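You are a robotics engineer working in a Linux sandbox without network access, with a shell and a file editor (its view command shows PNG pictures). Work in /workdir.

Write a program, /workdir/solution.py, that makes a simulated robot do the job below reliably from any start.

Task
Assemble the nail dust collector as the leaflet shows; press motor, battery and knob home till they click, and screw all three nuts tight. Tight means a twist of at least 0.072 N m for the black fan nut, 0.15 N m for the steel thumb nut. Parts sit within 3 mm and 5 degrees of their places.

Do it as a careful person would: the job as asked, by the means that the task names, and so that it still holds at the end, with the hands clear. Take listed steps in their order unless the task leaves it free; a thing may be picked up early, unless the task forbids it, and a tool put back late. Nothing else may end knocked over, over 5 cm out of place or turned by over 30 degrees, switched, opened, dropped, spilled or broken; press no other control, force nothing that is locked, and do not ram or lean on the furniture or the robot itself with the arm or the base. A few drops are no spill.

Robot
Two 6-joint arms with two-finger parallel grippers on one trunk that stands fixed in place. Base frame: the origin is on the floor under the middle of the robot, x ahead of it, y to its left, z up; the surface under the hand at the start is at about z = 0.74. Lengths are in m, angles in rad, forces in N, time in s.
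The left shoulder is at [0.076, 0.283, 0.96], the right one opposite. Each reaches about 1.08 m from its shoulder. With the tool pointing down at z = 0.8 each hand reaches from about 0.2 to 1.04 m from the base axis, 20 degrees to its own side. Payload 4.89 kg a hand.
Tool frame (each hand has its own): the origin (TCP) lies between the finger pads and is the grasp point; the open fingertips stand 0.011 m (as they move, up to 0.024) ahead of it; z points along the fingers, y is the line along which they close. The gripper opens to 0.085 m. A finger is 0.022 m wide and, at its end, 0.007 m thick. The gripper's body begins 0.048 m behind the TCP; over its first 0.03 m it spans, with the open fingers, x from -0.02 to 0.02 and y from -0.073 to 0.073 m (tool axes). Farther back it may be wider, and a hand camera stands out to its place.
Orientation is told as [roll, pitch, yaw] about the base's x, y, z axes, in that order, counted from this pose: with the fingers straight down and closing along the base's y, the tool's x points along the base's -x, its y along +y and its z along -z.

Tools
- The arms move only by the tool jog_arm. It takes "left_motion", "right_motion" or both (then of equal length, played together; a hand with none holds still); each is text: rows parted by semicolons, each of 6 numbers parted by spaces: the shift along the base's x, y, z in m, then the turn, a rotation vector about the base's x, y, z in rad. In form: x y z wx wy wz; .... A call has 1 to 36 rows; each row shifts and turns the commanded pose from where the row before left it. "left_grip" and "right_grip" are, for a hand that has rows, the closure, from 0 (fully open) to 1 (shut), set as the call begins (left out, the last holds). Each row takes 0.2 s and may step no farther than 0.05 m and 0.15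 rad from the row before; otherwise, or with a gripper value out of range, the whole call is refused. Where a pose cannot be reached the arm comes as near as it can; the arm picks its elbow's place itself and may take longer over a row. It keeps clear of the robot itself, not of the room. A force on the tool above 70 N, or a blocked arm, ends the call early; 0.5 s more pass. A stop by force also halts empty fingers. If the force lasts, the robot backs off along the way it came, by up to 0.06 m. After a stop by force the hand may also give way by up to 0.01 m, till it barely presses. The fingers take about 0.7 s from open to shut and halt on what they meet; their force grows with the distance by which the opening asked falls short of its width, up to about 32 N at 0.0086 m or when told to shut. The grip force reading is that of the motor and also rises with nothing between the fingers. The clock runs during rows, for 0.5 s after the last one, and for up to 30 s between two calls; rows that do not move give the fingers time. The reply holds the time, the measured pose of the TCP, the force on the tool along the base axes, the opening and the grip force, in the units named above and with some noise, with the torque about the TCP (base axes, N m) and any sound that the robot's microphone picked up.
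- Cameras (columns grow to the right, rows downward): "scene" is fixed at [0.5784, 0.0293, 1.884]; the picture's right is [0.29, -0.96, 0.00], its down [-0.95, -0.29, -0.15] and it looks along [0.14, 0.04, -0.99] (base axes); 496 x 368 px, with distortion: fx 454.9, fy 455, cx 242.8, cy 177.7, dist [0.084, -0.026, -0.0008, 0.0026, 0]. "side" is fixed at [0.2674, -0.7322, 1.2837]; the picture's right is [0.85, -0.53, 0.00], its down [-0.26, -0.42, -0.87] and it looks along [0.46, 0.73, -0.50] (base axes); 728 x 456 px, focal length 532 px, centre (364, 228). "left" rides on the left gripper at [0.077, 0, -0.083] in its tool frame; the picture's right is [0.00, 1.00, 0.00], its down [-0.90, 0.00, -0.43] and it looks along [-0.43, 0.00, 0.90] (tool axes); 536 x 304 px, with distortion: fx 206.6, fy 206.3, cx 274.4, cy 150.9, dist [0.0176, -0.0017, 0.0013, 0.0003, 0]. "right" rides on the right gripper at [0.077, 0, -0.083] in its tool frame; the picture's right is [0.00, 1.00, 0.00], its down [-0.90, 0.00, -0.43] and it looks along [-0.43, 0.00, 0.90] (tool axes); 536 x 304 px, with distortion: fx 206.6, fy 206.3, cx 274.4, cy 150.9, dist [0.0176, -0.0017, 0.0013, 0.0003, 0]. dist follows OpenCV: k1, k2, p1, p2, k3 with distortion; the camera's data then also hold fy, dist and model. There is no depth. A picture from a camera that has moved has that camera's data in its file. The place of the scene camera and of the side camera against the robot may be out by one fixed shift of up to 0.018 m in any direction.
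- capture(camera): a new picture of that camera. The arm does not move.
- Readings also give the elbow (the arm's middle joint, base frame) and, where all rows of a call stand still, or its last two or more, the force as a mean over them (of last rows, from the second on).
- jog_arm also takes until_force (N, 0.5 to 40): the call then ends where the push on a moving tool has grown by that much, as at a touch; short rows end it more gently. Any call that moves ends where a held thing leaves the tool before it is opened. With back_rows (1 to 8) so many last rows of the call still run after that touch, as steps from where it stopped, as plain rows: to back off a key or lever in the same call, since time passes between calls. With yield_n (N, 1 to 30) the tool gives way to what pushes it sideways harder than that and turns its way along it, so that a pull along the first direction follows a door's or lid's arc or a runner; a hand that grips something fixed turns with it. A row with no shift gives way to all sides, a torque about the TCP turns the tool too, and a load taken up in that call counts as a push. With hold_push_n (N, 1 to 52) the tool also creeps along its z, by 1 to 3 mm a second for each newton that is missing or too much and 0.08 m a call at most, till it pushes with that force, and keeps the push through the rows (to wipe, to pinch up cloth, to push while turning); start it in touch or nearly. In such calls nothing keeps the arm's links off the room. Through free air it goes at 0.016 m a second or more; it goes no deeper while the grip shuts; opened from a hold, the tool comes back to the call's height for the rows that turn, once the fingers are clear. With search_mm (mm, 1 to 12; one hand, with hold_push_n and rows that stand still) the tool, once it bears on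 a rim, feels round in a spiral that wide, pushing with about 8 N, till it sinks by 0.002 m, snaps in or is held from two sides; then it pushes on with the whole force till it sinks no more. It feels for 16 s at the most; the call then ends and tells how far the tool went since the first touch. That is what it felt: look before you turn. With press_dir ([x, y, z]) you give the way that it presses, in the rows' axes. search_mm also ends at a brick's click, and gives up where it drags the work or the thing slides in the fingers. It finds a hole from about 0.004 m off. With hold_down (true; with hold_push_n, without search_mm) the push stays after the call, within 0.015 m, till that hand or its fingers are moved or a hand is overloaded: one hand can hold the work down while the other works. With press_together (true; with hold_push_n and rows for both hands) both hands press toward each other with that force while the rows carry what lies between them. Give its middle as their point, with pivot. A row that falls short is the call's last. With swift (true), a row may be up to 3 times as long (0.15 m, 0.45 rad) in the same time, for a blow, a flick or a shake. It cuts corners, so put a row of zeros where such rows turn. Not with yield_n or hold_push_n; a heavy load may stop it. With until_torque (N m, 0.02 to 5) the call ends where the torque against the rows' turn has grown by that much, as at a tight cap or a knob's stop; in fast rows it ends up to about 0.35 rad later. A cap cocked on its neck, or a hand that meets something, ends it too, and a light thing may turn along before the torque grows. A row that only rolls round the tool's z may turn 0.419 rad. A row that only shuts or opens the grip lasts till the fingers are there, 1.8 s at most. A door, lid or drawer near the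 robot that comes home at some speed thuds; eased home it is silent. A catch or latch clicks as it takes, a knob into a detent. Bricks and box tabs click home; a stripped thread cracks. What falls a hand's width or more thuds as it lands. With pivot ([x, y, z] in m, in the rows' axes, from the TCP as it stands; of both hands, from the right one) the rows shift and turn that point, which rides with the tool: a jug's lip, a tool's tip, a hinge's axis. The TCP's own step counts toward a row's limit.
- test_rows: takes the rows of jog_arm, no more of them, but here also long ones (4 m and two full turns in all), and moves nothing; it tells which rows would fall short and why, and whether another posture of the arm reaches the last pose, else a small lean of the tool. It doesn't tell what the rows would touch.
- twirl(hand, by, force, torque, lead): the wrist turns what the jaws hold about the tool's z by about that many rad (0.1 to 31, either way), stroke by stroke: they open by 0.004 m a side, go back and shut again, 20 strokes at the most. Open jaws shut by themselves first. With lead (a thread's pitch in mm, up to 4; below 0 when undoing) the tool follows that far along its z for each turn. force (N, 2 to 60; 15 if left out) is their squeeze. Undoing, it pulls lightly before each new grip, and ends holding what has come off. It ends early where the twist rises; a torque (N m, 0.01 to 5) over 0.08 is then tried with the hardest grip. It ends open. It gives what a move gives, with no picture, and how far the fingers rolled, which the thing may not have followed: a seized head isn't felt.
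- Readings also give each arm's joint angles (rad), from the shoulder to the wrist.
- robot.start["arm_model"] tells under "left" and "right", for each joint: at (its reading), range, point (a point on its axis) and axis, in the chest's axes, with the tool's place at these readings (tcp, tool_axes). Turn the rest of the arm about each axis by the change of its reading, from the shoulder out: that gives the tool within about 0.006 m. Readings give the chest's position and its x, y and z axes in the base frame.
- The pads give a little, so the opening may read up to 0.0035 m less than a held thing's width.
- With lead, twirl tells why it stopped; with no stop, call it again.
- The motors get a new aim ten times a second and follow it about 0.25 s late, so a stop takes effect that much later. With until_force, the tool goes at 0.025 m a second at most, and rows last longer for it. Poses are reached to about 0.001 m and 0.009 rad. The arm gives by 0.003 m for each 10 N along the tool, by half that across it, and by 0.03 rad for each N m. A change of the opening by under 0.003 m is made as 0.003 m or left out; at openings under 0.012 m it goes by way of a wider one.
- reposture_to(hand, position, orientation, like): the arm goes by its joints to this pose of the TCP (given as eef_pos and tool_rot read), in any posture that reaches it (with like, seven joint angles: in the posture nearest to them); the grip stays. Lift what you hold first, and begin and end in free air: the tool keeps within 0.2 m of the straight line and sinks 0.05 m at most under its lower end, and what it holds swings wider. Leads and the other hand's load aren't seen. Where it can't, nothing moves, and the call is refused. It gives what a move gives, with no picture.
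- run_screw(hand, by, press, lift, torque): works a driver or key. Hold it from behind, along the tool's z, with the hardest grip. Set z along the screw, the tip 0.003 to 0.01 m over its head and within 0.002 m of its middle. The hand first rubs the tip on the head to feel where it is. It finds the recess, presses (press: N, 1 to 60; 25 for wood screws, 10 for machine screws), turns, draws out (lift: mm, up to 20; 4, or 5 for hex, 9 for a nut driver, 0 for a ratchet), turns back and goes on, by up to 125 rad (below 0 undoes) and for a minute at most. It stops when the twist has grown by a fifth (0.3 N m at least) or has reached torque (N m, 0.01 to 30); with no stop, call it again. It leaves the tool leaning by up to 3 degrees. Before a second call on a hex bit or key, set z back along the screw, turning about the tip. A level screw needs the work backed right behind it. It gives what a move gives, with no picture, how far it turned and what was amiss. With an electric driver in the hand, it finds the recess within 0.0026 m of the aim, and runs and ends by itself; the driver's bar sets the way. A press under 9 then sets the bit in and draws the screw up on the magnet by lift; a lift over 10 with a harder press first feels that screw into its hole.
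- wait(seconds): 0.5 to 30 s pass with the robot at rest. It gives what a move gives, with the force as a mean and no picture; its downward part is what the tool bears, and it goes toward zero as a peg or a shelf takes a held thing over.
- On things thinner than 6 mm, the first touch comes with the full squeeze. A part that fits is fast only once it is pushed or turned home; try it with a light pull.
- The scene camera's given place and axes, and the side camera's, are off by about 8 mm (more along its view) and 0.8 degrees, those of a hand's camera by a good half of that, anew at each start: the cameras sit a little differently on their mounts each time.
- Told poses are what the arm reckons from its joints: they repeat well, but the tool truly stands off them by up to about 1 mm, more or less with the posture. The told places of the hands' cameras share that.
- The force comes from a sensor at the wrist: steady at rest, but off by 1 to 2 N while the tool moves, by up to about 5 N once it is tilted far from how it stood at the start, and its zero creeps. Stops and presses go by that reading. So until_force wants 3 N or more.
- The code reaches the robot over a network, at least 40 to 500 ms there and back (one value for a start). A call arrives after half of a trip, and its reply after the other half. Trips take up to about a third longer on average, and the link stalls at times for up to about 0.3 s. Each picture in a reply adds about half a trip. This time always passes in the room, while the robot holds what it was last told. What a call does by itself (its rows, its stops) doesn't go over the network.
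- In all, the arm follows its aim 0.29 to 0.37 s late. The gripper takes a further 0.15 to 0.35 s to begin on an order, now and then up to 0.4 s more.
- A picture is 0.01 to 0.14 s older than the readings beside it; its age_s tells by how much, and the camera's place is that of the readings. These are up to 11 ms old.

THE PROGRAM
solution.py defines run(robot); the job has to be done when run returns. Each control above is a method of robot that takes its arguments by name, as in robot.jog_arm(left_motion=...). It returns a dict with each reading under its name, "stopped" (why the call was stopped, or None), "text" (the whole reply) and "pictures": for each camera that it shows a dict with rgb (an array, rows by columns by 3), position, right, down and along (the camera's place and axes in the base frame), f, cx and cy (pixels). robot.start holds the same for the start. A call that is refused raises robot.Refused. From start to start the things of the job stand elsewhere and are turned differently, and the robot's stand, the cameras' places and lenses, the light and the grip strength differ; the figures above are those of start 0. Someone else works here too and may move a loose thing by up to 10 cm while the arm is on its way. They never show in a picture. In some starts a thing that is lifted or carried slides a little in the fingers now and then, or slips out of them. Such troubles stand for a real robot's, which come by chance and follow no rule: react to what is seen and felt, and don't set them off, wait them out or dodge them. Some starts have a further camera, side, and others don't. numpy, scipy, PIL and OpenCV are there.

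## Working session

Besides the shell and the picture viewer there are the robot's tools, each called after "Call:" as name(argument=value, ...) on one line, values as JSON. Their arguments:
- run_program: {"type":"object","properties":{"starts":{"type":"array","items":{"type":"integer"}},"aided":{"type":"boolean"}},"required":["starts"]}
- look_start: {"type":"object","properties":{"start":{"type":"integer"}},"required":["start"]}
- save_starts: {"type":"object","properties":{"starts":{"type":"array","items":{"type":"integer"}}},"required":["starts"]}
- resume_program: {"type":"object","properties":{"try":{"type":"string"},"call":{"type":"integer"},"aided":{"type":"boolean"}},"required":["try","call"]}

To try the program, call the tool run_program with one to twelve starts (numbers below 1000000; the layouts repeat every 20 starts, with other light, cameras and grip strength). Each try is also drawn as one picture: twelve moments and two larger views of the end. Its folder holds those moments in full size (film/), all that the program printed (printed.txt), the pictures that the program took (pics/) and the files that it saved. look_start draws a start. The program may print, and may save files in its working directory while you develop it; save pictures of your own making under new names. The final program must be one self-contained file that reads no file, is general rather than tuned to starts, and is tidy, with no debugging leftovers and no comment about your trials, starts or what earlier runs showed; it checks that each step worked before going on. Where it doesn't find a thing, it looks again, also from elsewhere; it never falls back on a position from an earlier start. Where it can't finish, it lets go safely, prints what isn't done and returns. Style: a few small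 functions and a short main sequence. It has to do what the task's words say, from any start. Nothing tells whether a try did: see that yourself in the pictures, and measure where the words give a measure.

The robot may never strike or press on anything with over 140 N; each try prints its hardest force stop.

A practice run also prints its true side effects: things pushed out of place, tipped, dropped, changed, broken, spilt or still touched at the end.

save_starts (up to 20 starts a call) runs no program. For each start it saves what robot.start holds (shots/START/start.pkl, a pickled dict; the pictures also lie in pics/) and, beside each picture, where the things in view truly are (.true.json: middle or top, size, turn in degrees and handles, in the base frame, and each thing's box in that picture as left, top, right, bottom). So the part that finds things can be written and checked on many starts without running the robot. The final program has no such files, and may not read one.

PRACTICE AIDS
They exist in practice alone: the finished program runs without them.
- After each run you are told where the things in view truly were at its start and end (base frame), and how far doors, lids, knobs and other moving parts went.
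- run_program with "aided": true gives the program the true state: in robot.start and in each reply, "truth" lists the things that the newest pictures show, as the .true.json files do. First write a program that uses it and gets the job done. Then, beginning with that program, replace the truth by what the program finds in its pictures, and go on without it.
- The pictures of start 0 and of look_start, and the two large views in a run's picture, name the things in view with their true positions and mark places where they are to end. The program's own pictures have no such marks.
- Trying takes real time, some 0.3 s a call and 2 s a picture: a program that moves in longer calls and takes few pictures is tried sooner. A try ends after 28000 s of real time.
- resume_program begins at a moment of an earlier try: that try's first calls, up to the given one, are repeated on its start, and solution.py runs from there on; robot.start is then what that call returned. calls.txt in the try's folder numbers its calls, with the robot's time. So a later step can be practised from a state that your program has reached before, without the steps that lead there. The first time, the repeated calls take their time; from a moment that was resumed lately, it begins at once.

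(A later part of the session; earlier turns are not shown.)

View /workdir/v/a.png

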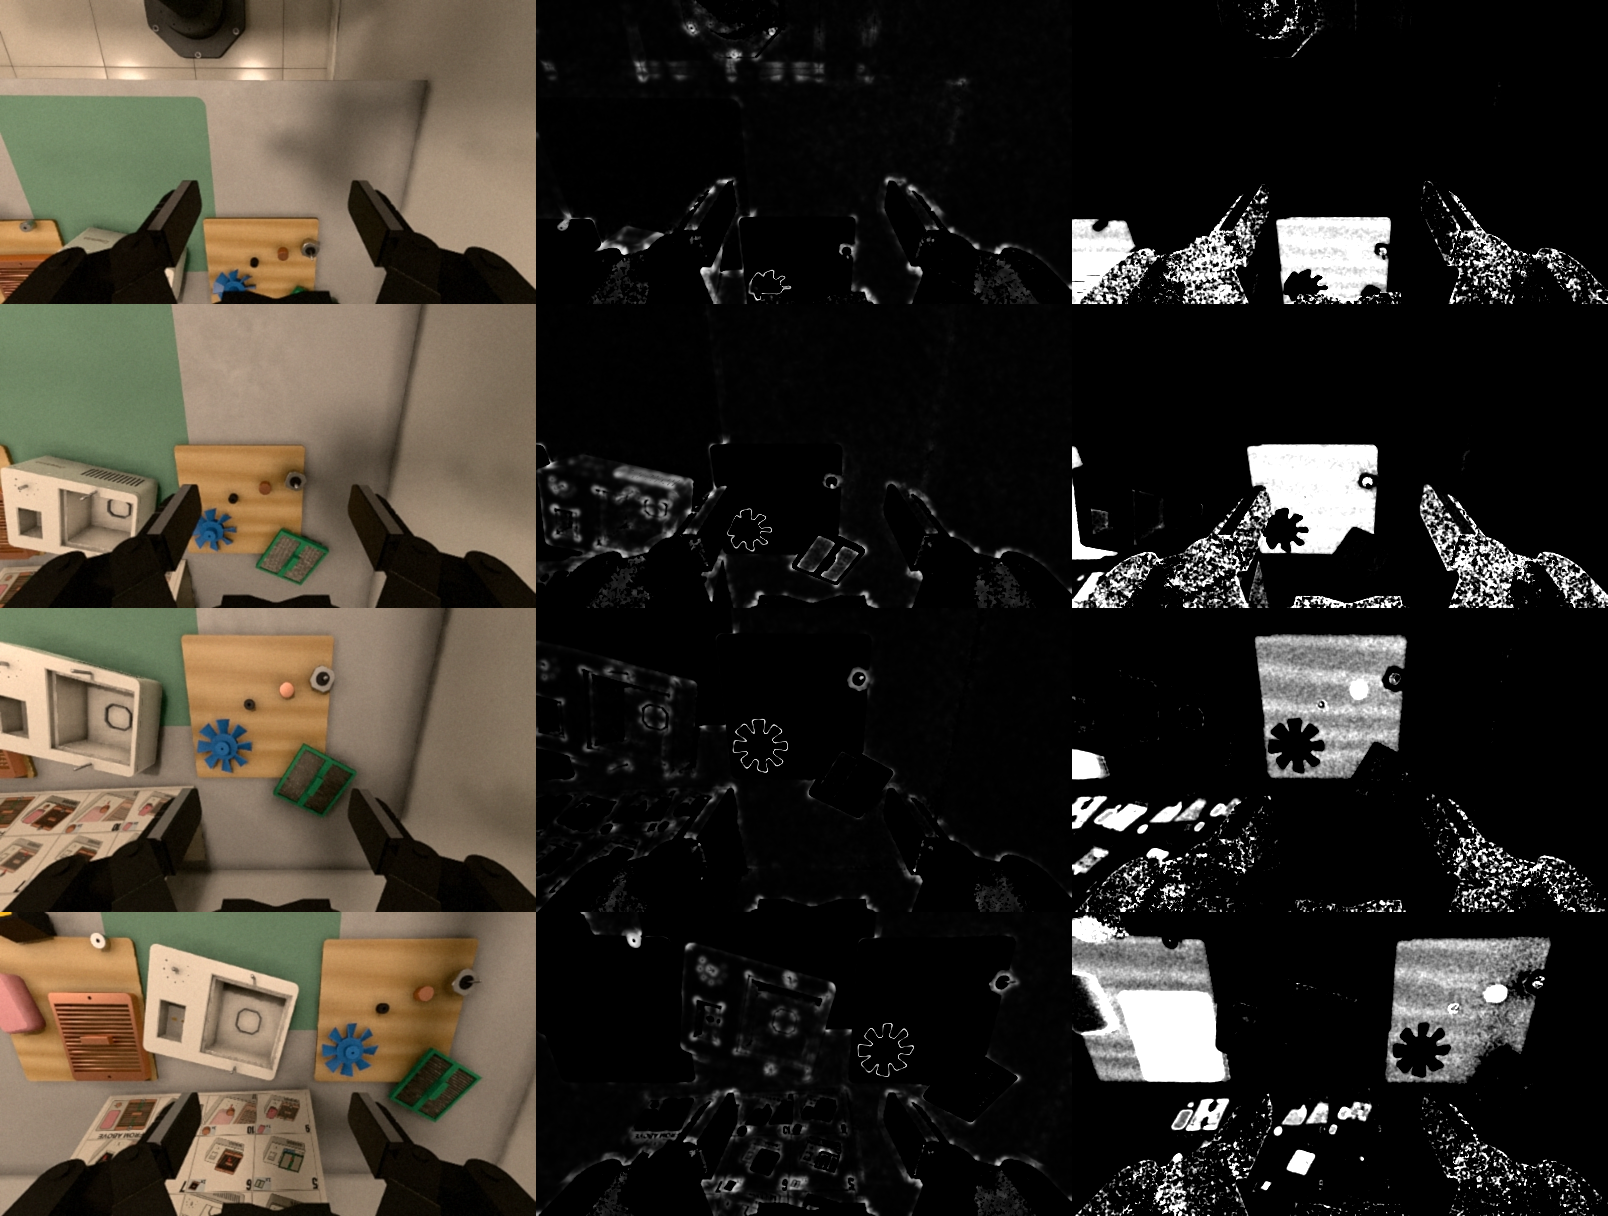

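```bash
cd /workdir; ls; ls src dev; wc -l src/*; cat src/10_geometry.py src/20_vision.py
```

```text
__pycache__
dev
mk
pics
py
runs
shots
solution.py
src
start0
v
dev:
ba.py
base.py
dims.py
dims2.py
dims3.py
exp1.py
exp2.py
exp3.py
exp4.py
exp5.py
exp_common.py
fing.py
lib.py
montage.py
mount2.npy
mountL.npy
mountR.npy
off.py
sweep.py
t.py
tile.py
tri.py
truths.py

src:
10_geometry.py
20_vision.py
22_find.py
25_models.py
30_hand.py
  134 src/10_geometry.py
  159 src/20_vision.py
  116 src/22_find.py
   44 src/25_models.py
   98 src/30_hand.py
  551 total
import math
from dataclasses import dataclass
from functools import cached_property

import cv2
import numpy as np
from scipy.spatial import ConvexHull
from scipy.spatial.transform import Rotation

MM = 0.001
X, Y, Z = np.eye(3)


# ---------------------------------------------------------------- geometry

def turn(vector):
    return Rotation.from_rotvec(vector).as_matrix()


def turn_of(matrix):
    return Rotation.from_matrix(matrix).as_rotvec()


def unit(v):
    return v / (np.linalg.norm(v, axis=-1, keepdims=True) + 1e-12)


def wrap(angle, period=2 * math.pi):
    return (angle + period / 2) % period - period / 2


@dataclass
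class Pose:
    p: np.ndarray
    R: np.ndarray

    def __call__(self, points):
        return np.asarray(points) @ self.R.T + self.p

    def __matmul__(self, other):
        return Pose(self(other.p), self.R @ other.R)

    def inverse(self):
        return Pose(-self.p @ self.R, self.R.T)

    def moved(self, shift):
        return Pose(self.p + shift, self.R)

    def turned(self, vector):
        return Pose(self.p, turn(vector) @ self.R)

    @property
    def yaw(self):
        return math.atan2(self.R[1, 0] - self.R[0, 1], self.R[0, 0] + self.R[1, 1])

    @property
    def tilt(self):
        return math.acos(np.clip(self.R[2, 2], -1, 1))


def upright(x, y, z, yaw=0.0):
    return Pose(np.array([x, y, z], float), turn(Z * yaw))


def disc(radius, x=0, y=0, sides=28):
    a = np.arange(sides) * 2 * math.pi / sides
    return np.c_[x + radius * np.cos(a), y + radius * np.sin(a)]


def plate(length, width, x=0, y=0, corner=0, steps=5):
    """A rectangle's outline, its corners cut (steps=1) or rounded."""
    a = np.linspace(0, math.pi / 2, steps + 1 if corner else 1)
    q = np.c_[length / 2 + corner * (np.cos(a) - 1), width / 2 + corner * (np.sin(a) - 1)]
    return np.vstack([q, q[::-1] * [-1, 1], -q, q[::-1] * [1, -1]]) + [x, y]


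def at(outline, z):
    return np.c_[outline, np.full(len(outline), z)] * MM


def prism(outline, low, high):
    return np.vstack([at(outline, low), at(outline, high)])


class Shape:
    """A thing's edges, from convex solids and flat marks; screens only hide edges."""

    def __init__(self, solids=(), marks=(), screens=(), spacing=1.5):
        self.solids, self.marks, self.screens = list(solids), list(marks), list(screens)
        edges, self.hulls = [], []
        for k, points in enumerate([*solids, *screens]):
            hull = ConvexHull(points)
            self.hulls.append(np.unique(hull.equations.round(7), axis=0))
            normals = hull.equations[:, :3]
            for i, j in np.argwhere(hull.neighbors > np.arange(len(normals))[:, None]):
                a, b = points[np.delete(hull.simplices[i], j)]
                n, m = normals[i], normals[hull.neighbors[i, j]]
                if k < len(solids) and n @ m < 0.9999:
                    edges.append((a, b, n, m))
        for mark in marks:
            n = unit(np.cross(mark[1] - mark[0], mark[2] - mark[1]))
            edges += [(a, b, n, n) for a, b in zip(mark, np.roll(mark, -1, 0))]
        rows = []
        for a, b, n, m in edges:
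            length = np.linalg.norm(b - a)
            count = max(1, round(length / (spacing * MM)))
            rows += [np.r_[a + (b - a) * (i + 0.5) / count, (b - a) / length, n, m, length / count]
                     for i in range(count)]
        self.points, self.tangents, self.n, self.m, self.lengths = np.hsplit(np.array(rows), [3, 6, 9, 12])
        crease = (self.n * self.m).sum(1)
        self.sharp = (crease < 0.8) | (crease > 0.9999)
        self.corners = np.vstack([*solids, *screens, *marks])
        self.bounds = np.unique(ConvexHull(self.corners).equations.round(7), axis=0)
        self.middle = (self.corners.min(0) + self.corners.max(0)) / 2
        self.radius = np.linalg.norm((self.corners - self.middle)[:, :2], axis=1).max()

    def distance(self, points):
        return (points @ self.bounds[:, :3].T + self.bounds[:, 3]).max(1)

    def hides(self, points, eye, depth=0.4 * MM):
        rays, hidden = unit(eye - points), np.zeros(len(points), bool)
        for planes in self.hulls:
            slope = rays @ planes[:, :3].T
            t = -(points @ planes[:, :3].T + planes[:, 3]) / np.where(abs(slope) < 1e-9, 1e-9, slope)
            enter = np.where(slope <= -1e-9, t, 0).max(1).clip(0)
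            hidden |= np.where(slope > -1e-9, t, 9).min(1) - enter > depth
        return hidden

    def visible(self, eye, most=9999):
        rays = unit(eye - self.points)
        front, other = (self.n * rays).sum(1) > 0.03, (self.m * rays).sum(1) > 0.03
        index = np.flatnonzero((front ^ other) | (front & self.sharp))
        index = index[::len(index) // most + 1]
        return index[~self.hides(self.points[index] + rays[index] * 0.2 * MM, eye)]


# ---------------------------------------------------------------- pictures and fitting

class View:
    """One picture, with the pose of its camera corrected by the hand's mount."""

    def __init__(self, picture, eye=None, tool=None, opening=0.085):
        self.rgb = np.asarray(picture["rgb"], np.uint8)
        self.image = cv2.GaussianBlur(np.sqrt(self.rgb.astype(np.float32) + 6) * 16, (0, 0), 0.6)
        axes = np.c_[picture["right"], picture["down"], picture["along"]]
        self.told = Pose(np.array(picture["position"], float), Rotation.from_matrix(axes).as_matrix())
        self.f = np.array([picture["f"], picture.get("fy", picture["f"])])
        self.centre = np.array([picture["cx"], picture["cy"]])
        self.dist = np.array(picture.get("dist", np.zeros(5)), float)
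        self.eye, self.tool, self.opening = eye, tool, opening
        self.free = np.ones(self.rgb.shape[:2], np.uint8)

    @property
    def pose(self):
        return self.told @ self.eye.mount if self.eye else self.told

    def pixels(self, local):
        x, y = (local[:, :2] / local[:, 2:].clip(0.01)).clip(-2.2, 2.2).T
        k1, k2, p1, p2, k3 = self.dist
        r = x * x + y * y
        s = 1 + r * (k1 + r * (k2 + r * k3))
        return np.c_[x * s + 2 * p1 * x * y + p2 * (r + 2 * x * x),
                     y * s + 2 * p2 * x * y + p1 * (r + 2 * y * y)] * self.f + self.centre

    def project(self, points):
        return self.pixels(self.pose.inverse()(points))

    def sample(self, image, px, border=cv2.BORDER_REPLICATE):
        return cv2.remap(image, px.astype(np.float32), None, cv2.INTER_LINEAR, borderMode=border)

    def sees(self, px):
        return self.sample(self.free, px[None], cv2.BORDER_CONSTANT)[0] > 0

    def silhouette(self, points):
        mask = np.zeros_like(self.free)
        return cv2.fillConvexPoly(mask, cv2.convexHull(self.project(points).round().astype(np.int32)), 1)

    @cached_property
    def colours(self):
        """For each material, how much each pixel looks like it, from 0 to 1."""
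        rgb = cv2.GaussianBlur(self.rgb.astype(np.float32), (0, 0), 0.7) + 6
        seen = rgb[self.free > 0]
        logs = np.log(rgb / np.median(seen[seen.max(1) < 1.25 * seen.min(1)], axis=0))
        red, blue, light = logs[..., 0] - logs[..., 1], logs[..., 2] - logs[..., 1], logs.mean(2)
        around = cv2.medianBlur(self.rgb, 41).astype(np.float32) + 6
        power, upright_edge, slanted_edge = (cv2.GaussianBlur(part, (0, 0), 2.0) for part in self.gradients)
        rounded = power - np.hypot(upright_edge, slanted_edge)
        grey, coppery = ramp(np.hypot(red, blue / 2), 0.2, 0.1), ramp(red + 0.22 * blue, 0.13, 0.22)
        black = ramp(np.log(rgb.max(2) / around.max(2).clip(np.median(seen) / 1.5)), -0.5, -1.0)
        yellow = ramp(blue, -1.0, -1.4) * (1 - coppery) * ramp(light, -1.2, -0.8)
        return dict(white=grey * ramp(light, 0.05, 0.25), steel=grey * rounded / (rounded + 150), black=black,
                    battery=np.maximum(ramp(np.log(rgb.max(2) / np.median(seen)), -0.7, -1.1), yellow),
                    blue=ramp(blue, 0.15, 0.35) * ramp(red, -0.1, -0.4),
                    green=ramp(red, -0.55, -0.85) * ramp(blue, 0.1, 0),
                    pink=ramp(red, 0.12, 0.22) * ramp(blue, -0.2, -0.1), copper=coppery * ramp(blue, -0.06, -0.16),
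                    wood=ramp(blue, -0.2, -0.4) * ramp(red, 0, 0.1) * (1 - coppery))

    @cached_property
    def gradients(self):
        gx, gy = (cv2.Sobel(self.image, -1, *axis) / 6 for axis in ((1, 0), (0, 1)))
        return (gy * gy + gx * gx).sum(2), (gy * gy - gx * gx).sum(2), -2 * (gx * gy).sum(2)

    @cached_property
    def edges(self):
        """For eight directions, how near each pixel is to an edge that runs that way."""
        _, upright_edge, slanted_edge = self.gradients
        maps = []
        for angle in np.arange(8) * math.pi / 4:
            power = (upright_edge * math.cos(angle) + slanted_edge * math.sin(angle)).clip(0)
            maps.append(cv2.GaussianBlur(power / (power + 60), (0, 0), 1.2) * self.free)
        return np.pad(maps, ((0, 0), (1, 1), (1, 1)))


def ramp(value, zero, one):
    return ((value - zero) / (one - zero)).clip(0, 1)


def edge_profiles(view, shape, pose, offsets):
    """The colour steps across each visible edge of the shape, and how those edges move."""
    camera = view.pose
    index = shape.visible(pose.inverse()(camera.p))
    relative = camera.inverse() @ pose
    local = relative(shape.points[index])
    px = view.pixels(local)
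    along = view.pixels(local + shape.tangents[index] @ relative.R.T * shape.lengths[index]) - px
    keep = view.sees(px) & (local[:, 2] > 0.03) if len(px) else np.zeros(0, bool)
    if not keep.any():
        return None
    local, px, along = local[keep], px[keep], along[keep]
    normal = unit(along[:, ::-1] * [1, -1])
    line = px[:, None] + normal[:, None] * offsets[:, None]
    step = sum(view.sample(view.image, line + (along * s + normal * 0.7)[:, None])
               - view.sample(view.image, line + (along * s - normal * 0.7)[:, None]) for s in (-0.3, 0.3))
    pull = np.c_[normal, -(normal * local[:, :2]).sum(1) / local[:, 2]] * view.f[0] / local[:, 2:]
    return np.linalg.norm(step, axis=2) / 3.5, np.linalg.norm(along, axis=1), local, pull


def edge_offsets(view, shape, pose, reach):
    offsets = np.arange(-reach, reach + 0.01, 0.5)
    found = edge_profiles(view, shape, pose, offsets)
    if found is None:
        return None
    steps, lengths, local, pull = found
    peaks = (steps[:, 1:-1] >= steps[:, :-2]) & (steps[:, 1:-1] > steps[:, 2:])
    merit = peaks * np.sqrt(steps[:, 1:-1]) * np.exp(-(offsets[1:-1] / reach) ** 2)
    rows, best = np.arange(len(steps)), merit.argmax(1) + 1
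    a, b, c = steps[rows, best - 1], steps[rows, best], steps[rows, best + 1]
    offset = offsets[best] + (0.25 * (a - c) / np.minimum(a - 2 * b + c, -1e-6)).clip(-0.3, 0.3)
    return offset, peaks.any(1) * b * b / (b * b + 30), lengths, local, pull


def edge_match(views, shape, pose):
    """The share of the shape's visible edges that the pictures bear out."""
    good = total = 0.0
    for view in views:
        found = edge_offsets(view, shape, pose, 2)
        if found:
            offset, strength, lengths = found[:3]
            good += (lengths * strength * np.exp(-(offset / 0.8) ** 2)).sum()
            total += lengths.sum()
    return good / (total + 10)


def fit(views, shape, pose, slack, reaches=(6, 4, 3, 2, 2, 2), eye=None):
    """Moves the pose, within about its slack, onto the pictured edges; with an eye, its mount too."""
    start = pose
    stiffness = 1 / np.r_[slack, [6 * MM] * 3, [0.012] * 3] ** 2
    for reach in reaches:
        A, b = [], []
        for view in views:
            found = edge_offsets(view, shape, pose, reach)
            if found:
                offset, strength, lengths, local, pull = found
                camera = view.pose
                world = pull @ camera.R.T
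                A.append(np.c_[world, np.cross(camera(local) - pose.p, world),
                               -pull * (view.eye is eye), -np.cross(local, pull) * (view.eye is eye)])
                b.append(np.c_[offset, strength * lengths])
        if not A:
            break
        count = 12 if eye else 6
        A, (offset, weight), prior = np.vstack(A)[:, :count], np.vstack(b).T, stiffness[:count]
        drift = np.r_[pose.p - start.p, turn_of(pose.R @ start.R.T)]
        if eye:
            drift = np.r_[drift, eye.mount.p, turn_of(eye.mount.R)]
        x = np.zeros(count)
        for _ in range(5):
            w = weight / (1 + ((offset - A @ x) / (0.22 * reach)) ** 2) ** 2
            x = np.linalg.solve(A.T @ (A * w[:, None]) + np.diag(prior), A.T @ (w * offset) - prior * drift)
        pose = pose.moved(x[:3]).turned(x[3:6])
        if eye:
            eye.mount = eye.mount @ Pose(x[6:9], turn(x[9:]))
    return pose
```

```bash
cd /workdir; cat src/22_find.py src/25_models.py src/30_hand.py
```

```text
# ---------------------------------------------------------------- finding things

TABLE = 0.74
FLOORS = (TABLE, TABLE + 8 * MM)
FREELY = [5 * MM, 5 * MM, 4 * MM, 0.2, 0.2, 0.2]


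@dataclass(eq=False)
class Kind:
    name: str
    shape: Shape
    colour: str
    period: float = 0.0
    leans: tuple = (0,)

    @cached_property
    def attitudes(self):
        """The ways in which it may lie."""
        step = min(0.5, 6 * MM / self.shape.radius)
        return [turn(Z * yaw) @ turn(Y * lean) @ turn(Z * side) for lean in self.leans
                for side in np.arange(0, self.period * bool(lean) or 0.1, math.pi / 4)
                for yaw in np.arange(0, 2 * math.pi if lean else self.period or 0.1, step)]


@dataclass(eq=False)
class Thing:
    kind: Kind
    pose: Pose
    score: float = 0.0

    @property
    def middle(self):
        return self.pose(self.kind.shape.middle)

    def distance(self, points):
        return self.kind.shape.distance(self.pose.inverse()(points))


def best_views(views, point, count=3):
    def merit(view):
        ray = point - view.pose.p
        return view.sees(view.project(point + at(disc(15, sides=6), 0))).mean() * -ray[2] / (ray @ ray)
    return [view for view in sorted(views, key=merit, reverse=True)[:count] if merit(view) > 0]


def patches(views, kind, area, height):
    """Places in the area where the kind's colour makes a patch of about its size, the likeliest first."""
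    size = min(kind.shape.radius, 0.1)
    cell = max(2.5 * MM, size / 10)
    grid = np.mgrid[area[0][0]:area[1][0]:cell, area[0][1]:area[1][1]:cell, height:height + 1].T[0]
    total, weight = np.zeros((2, *grid.shape[:2]))
    for view in views:
        px, ray = view.project(grid.reshape(-1, 3)).reshape(len(grid), -1, 2), grid - view.pose.p
        trust = view.sample(view.free, px, cv2.BORDER_CONSTANT) * (ray[..., 2] / (ray * ray).sum(2)) ** 4
        total += trust * view.sample(view.colours[kind.colour], px)
        weight += trust
    inner, outer = (cv2.GaussianBlur(total / (weight + 1e-3), (0, 0), k * size / cell) for k in (0.5, 1.2))
    response, window = inner - 0.8 * outer, np.ones((2 * round(size / cell) + 1,) * 2, np.uint8)
    peaks = (response == cv2.dilate(response, window)) & (response > 0.03)
    return grid[peaks][np.argsort(-response[peaks])]


def slide_scores(views, shape, pose, shifts):
    """How well the pictures bear out the shape's edges, for each shift of its pose."""
    total, seen = np.zeros(len(shifts)), np.full(len(shifts), 25.0)
    for view in views:
        camera = view.pose
        index, relative = shape.visible(pose.inverse()(camera.p), 70), camera.inverse() @ pose
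        local = relative(shape.points[index])
        px = view.pixels(local)
        along = view.pixels(local + shape.tangents[index] @ relative.R.T * MM) - px
        way = np.round(np.arctan2(along[:, 1], along[:, 0]) * 8 / math.pi).astype(int) % 8
        x, y, z = local.T.astype(np.float32)[:, None] + (shifts @ camera.R).T.astype(np.float32)[..., None]
        warp = (px + 1.5 - local[:, :2] / local[:, 2:] * view.f).astype(np.float32)
        u, v = ((w / z * view.f[i] + warp[:, i]).clip(0, view.free.shape[1 - i] + 1).astype(int)
                for i, w in enumerate((x, y)))
        total += view.edges[way, v, u].sum(1)
        seen += np.pad(view.free, 1)[v, u].sum(1)
    return total / seen


def guesses(views, shape, attitudes, point, span, floors=FLOORS):
    """Poses near the point that rest on one of the floors, the best borne out first."""
    steps = np.arange(-span, span, 1.6 * np.linalg.norm(point - views[0].pose.p) / views[0].f[0])
    shifts = np.stack(np.meshgrid(steps, steps, floors), -1).reshape(-1, 3) - floors[0] * Z
    scored = []
    for R in attitudes:
        pose = Pose(np.r_[(point - R @ shape.middle)[:2], floors[0] - (shape.corners @ R[2]).min()], R)
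        scores = slide_scores(views, shape, pose, shifts)
        scored.append((scores.max(), pose.moved(shifts[scores.argmax()])))
    return [pose for _, pose in sorted(scored, key=lambda pair: -pair[0])]


def judged(views, kind, pose, slack=FREELY):
    """The thing fitted to the pictures from this pose on, scored by its edges and its colour."""
    pose = fit(views, kind.shape, pose, slack, (4, 3, 2, 2, 2))
    masks = [view.silhouette(pose(kind.shape.corners)) & view.free for view in views]
    share = sum((view.colours[kind.colour] * mask).sum() for view, mask in zip(views, masks)) / (np.sum(masks) + 1)
    thing = Thing(kind, pose, edge_match(views, kind.shape, pose) * min(1, share / 0.2))
    thing.share = share
    return thing


def recognise(views, kind, area, others, tries=6):
    """The best match for the kind in the area, apart from the other things."""
    places = patches(views, kind, area, TABLE + 5 * MM + kind.shape.middle[2])
    for other in others:
        places = places[other.distance(places) > 4 * MM]
    found = []
    for point in places[:tries]:
        near = best_views(views, point)
        found += [judged(near, kind, pose) for pose in
                  guesses(near, kind.shape, kind.attitudes, point, 6 * MM + 0.3 * kind.shape.radius)[:4]]
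    return found


# ---------------------------------------------------------------- the kit (mm, z up from each foot)

WELL, BAY, DIAL, STUD_Y, DECK = (-42, 0), (72.4, 23.6), (72.1, -54.9), 73, 70

DECK_MARKS = [at(plate(224, 164, corner=10), DECK), at(plate(40.2, 60.2, *BAY), DECK)] + [
    at(disc(1.2, DIAL[0] + 18 * math.cos(a), DIAL[1] + 18 * math.sin(a), 8), DECK)
    for a in np.radians([-30, 10, 50, 90, 130])]
WELL_MARKS = [at(plate(124.3, 124.3, *WELL), DECK)]
SOCKET_MARKS = [at(plate(47, 47, *WELL, 10.8, 1), 9), at(plate(38.3, 38.3, *WELL, 8.2, 1), 9)]
WELL_WALLS = [prism(plate(10, 130, WELL[0] + s * 62), 2, 61) for s in (-1, 1)] + [
    prism(plate(130, 10, WELL[0], s * 62), 2, 61) for s in (-1, 1)]
STUDS = [prism(disc(2.5, WELL[0], s * STUD_Y, 12), DECK, 99) for s in (-1, 1)]
HOUSING = Shape(STUDS, DECK_MARKS + WELL_MARKS + SOCKET_MARKS, WELL_WALLS, spacing=3)
BLADE = np.array([[25, 6.5, 11.8], [25, -6.5, 0], [51.7, -11, 0], [51.7, 11, 11.8]])
BLADES = [np.vstack([BLADE + [0, 0.6, -0.6], BLADE - [0, 0.6, -0.6]]) * MM @ turn(Z * k * math.pi / 4)
          for k in range(8)]
SLOPE = Pose(np.zeros(3), turn(X * math.pi / 3))
PANELS = [SLOPE(at(plate(100.5, 88, 100.5 * i - 151, 88 * j + 52), 0)) for i in range(4) for j in range(3)]
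SHEET = SLOPE(at(plate(420, 303, 0, 151.5), 0))
ANY_LEAN = (0, 0.6, math.pi / 2)

KINDS = {kind.name: kind for kind in [
    Kind("housing", HOUSING, "white", 2 * math.pi),
    Kind("leaflet", Shape([], [SHEET, *PANELS], [np.vstack([SHEET, at(plate(420, 193, 0, 96.5), 0)])], 10), "white", 2 * math.pi),
    Kind("board", Shape([prism(plate(260, 260, corner=6), 0, 8)], spacing=6), "wood", math.pi / 2),
    Kind("grille", Shape([prism(plate(140, 164, corner=9), 0, 20), prism(plate(47, 14.5), 20, 33)],
                         [at(plate(126, 126), 20)] + [at(disc(2.8, 0, s * STUD_Y, 14), 20) for s in (-1, 1)], spacing=3),
         "copper", math.pi),
    Kind("filter", Shape([prism(plate(124, 124), 0, 11.5), prism(plate(14, 40), 11.5, 23.5)],
                         [at(plate(49, 112, s * 31.5), 11.5) for s in (-1, 1)], spacing=3), "green", math.pi),
    Kind("impeller", Shape([prism(disc(26), 0, 11), prism(disc(12.6), 11, 25.5), *BLADES],
                           [at(disc(2.6, sides=14), 25.5)], spacing=2.5), "blue", math.pi / 4),
    Kind("pad", Shape([np.vstack([prism(plate(55.5, 96, corner=12), 5, 23), at(plate(48, 88.5, corner=10), 29)])], spacing=2),
         "pink", math.pi, (0, 0.2)),
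    Kind("battery", Shape([prism(plate(38, 60), 0, 44)], [at(plate(27.6, 46), 44)], spacing=2), "battery", math.pi,
         (0, 0.35, math.pi / 2)),
    Kind("motor", Shape([prism(plate(37.6, 37.6, corner=8, steps=1), 0, 16), prism(disc(2.5, sides=12), 18, 43)],
                        [at(disc(11.7), 18)]), "steel", math.pi / 2, (0, 0.3, math.pi / 2)),
    Kind("knob", Shape([prism(disc(12.7), 0, 15.8)]), "copper", 0, ANY_LEAN),
    Kind("fan_nut", Shape([prism(disc(9.7), 1, 13.7)], [at(disc(2.9, sides=14), 13.7)]), "black", 0, ANY_LEAN),
    Kind("thumb_nut", Shape([prism(disc(11.6), 1, 12.8)], [at(disc(3, sides=14), 12.8)]), "steel", 0, ANY_LEAN)]}
SHAPES = {name: kind.shape for name, kind in KINDS.items()}


# ---------------------------------------------------------------- the hands

DOWN = np.diag([-1.0, 1.0, -1.0])
CAMERA = Pose(np.array([0.07686, 0, -0.0831]),
              Rotation.from_matrix([[0, -0.9027, -0.4302], [1, 0, 0], [0, -0.4302, 0.9027]]).as_matrix())
OPEN = 0.0851
STILL = np.zeros(6)


def tip_reach(opening):
    """How far the fingertips stand ahead of the TCP."""
    return np.interp(opening / MM, [0, 25, 38, 48, 59, 72, 85], [24, 23.8, 22.7, 21.3, 19.1, 15.6, 10.9]) * MM


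def finger_solids(opening):
    w, tip = opening / MM / 2, tip_reach(opening) / MM
    for s in (-1, 1):
        yield prism(plate(22, 7, 0, s * (w + 3.5)), tip - 38, tip)
        yield np.vstack([at(plate(15, 6, 0, s * (w + 7)), tip - 6),
                         prism(plate(28, 22, 0, s * (w + 13)), tip - 58, tip - 38)])
        yield np.vstack([prism(plate(30, 14, 0, s * (w + 23)), tip - 52, tip - 44), at(plate(40, 52, 0, s * 48), -70)])


def facing(yaw, pitch=0.0):
    return turn(Z * yaw) @ turn(Y * pitch) @ DOWN


def heading(tool_R):
    return Pose(None, tool_R @ DOWN).yaw


class Hand:
    def __init__(self, robot, side):
        self.robot, self.side = robot, side
        self.sign = 1 if side == "left" else -1
        self.mount = Pose(np.zeros(3), np.eye(3))
        self.camera_offsets = []
        self.read(robot.start)
        self.aim = self.pose

    def read(self, reply):
        self.reply = reply
        rot = Rotation.from_euler("xyz", reply[self.side + "_tool_rot"]).as_matrix()
        self.pose = Pose(np.array(reply[self.side + "_eef_pos"], float), rot @ DOWN)
        self.opening = reply[self.side + "_grip_width"]
        self.force = np.array(reply[self.side + "_wrist_force"], float)

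    def jog(self, rows, opening=None, **options):
        """Plays the rows; tells whether they all ran."""
        if opening is not None:
            options[self.side + "_grip"] = float(np.clip(1 - opening / OPEN, 0, 1))
        options[self.side + "_motion"] = "; ".join(" ".join(f"{v:.5f}" for v in row) for row in rows)
        self.read(self.robot.jog_arm(**options))
        for row in rows:
            self.aim = self.aim.moved(row[:3]).turned(row[3:])
        trust = 1.0 if self.reply["stopped"] or "hold_push_n" in options else 0.4 * (not np.any(rows[-1]))
        self.aim = self.aim.moved(trust * (self.pose.p - self.aim.p)).turned(
            trust * turn_of(self.pose.R @ self.aim.R.T))
        return not self.reply["stopped"]

    def rows_along(self, goals, step):
        """Rows through the goals; the wrist turns by way of straight ahead, never past its end."""
        rows, here = [], self.aim
        for goal in goals:
            yaws = np.array([heading(here.R), heading(goal.R)])
            lean, last_lean = turn(-Z * yaws[0]) @ here.R, turn(-Z * yaws[1]) @ goal.R
            tip, shift = turn_of(last_lean @ lean.T), goal.p - here.p
            count = max(1, math.ceil(max(np.linalg.norm(shift) / step,
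                                         math.hypot(yaws[1] - yaws[0], np.linalg.norm(tip)) / 0.135)))
            Rs = [turn(Z * np.interp(t, [0, 1], yaws)) @ turn(tip * t) @ lean for t in np.linspace(0, 1, count + 1)]
            rows += [np.r_[shift / count, turn_of(b @ a.T)] for a, b in zip(Rs, Rs[1:])]
            here = goal
        return rows

    def go(self, *goals, step=0.04, opening=None, rest=1, **options):
        rows = self.rows_along(goals, step) + [STILL] * rest
        return all(self.jog(rows[i:i + 36], opening, **options) for i in range(0, len(rows), 36))

    def set_opening(self, opening):
        self.jog([STILL] * 4, opening)

    def look(self):
        view = View(self.robot.capture(camera=self.side)["pictures"][self.side], self, opening=self.opening)
        self.camera_offsets.append(view.told.p - self.pose(CAMERA.p))
        view.told = view.told.moved(-np.median(self.camera_offsets[-9:], axis=0))
        view.tool = view.told @ CAMERA.inverse()
        for solid in finger_solids(self.opening):
            outline = cv2.convexHull(view.project(view.tool(solid)).astype(np.int32))
            cv2.fillConvexPoly(view.free, outline, 0)
        view.free = cv2.erode(view.free, np.ones((5, 5), np.uint8), borderValue=0)
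        return view

    def look_at(self, point, distance, yaw=0.0, pitch=0.0):
        R = facing(yaw, pitch)
        self.go(Pose(point - R @ CAMERA(Z * distance), R))
        return self.look()
```

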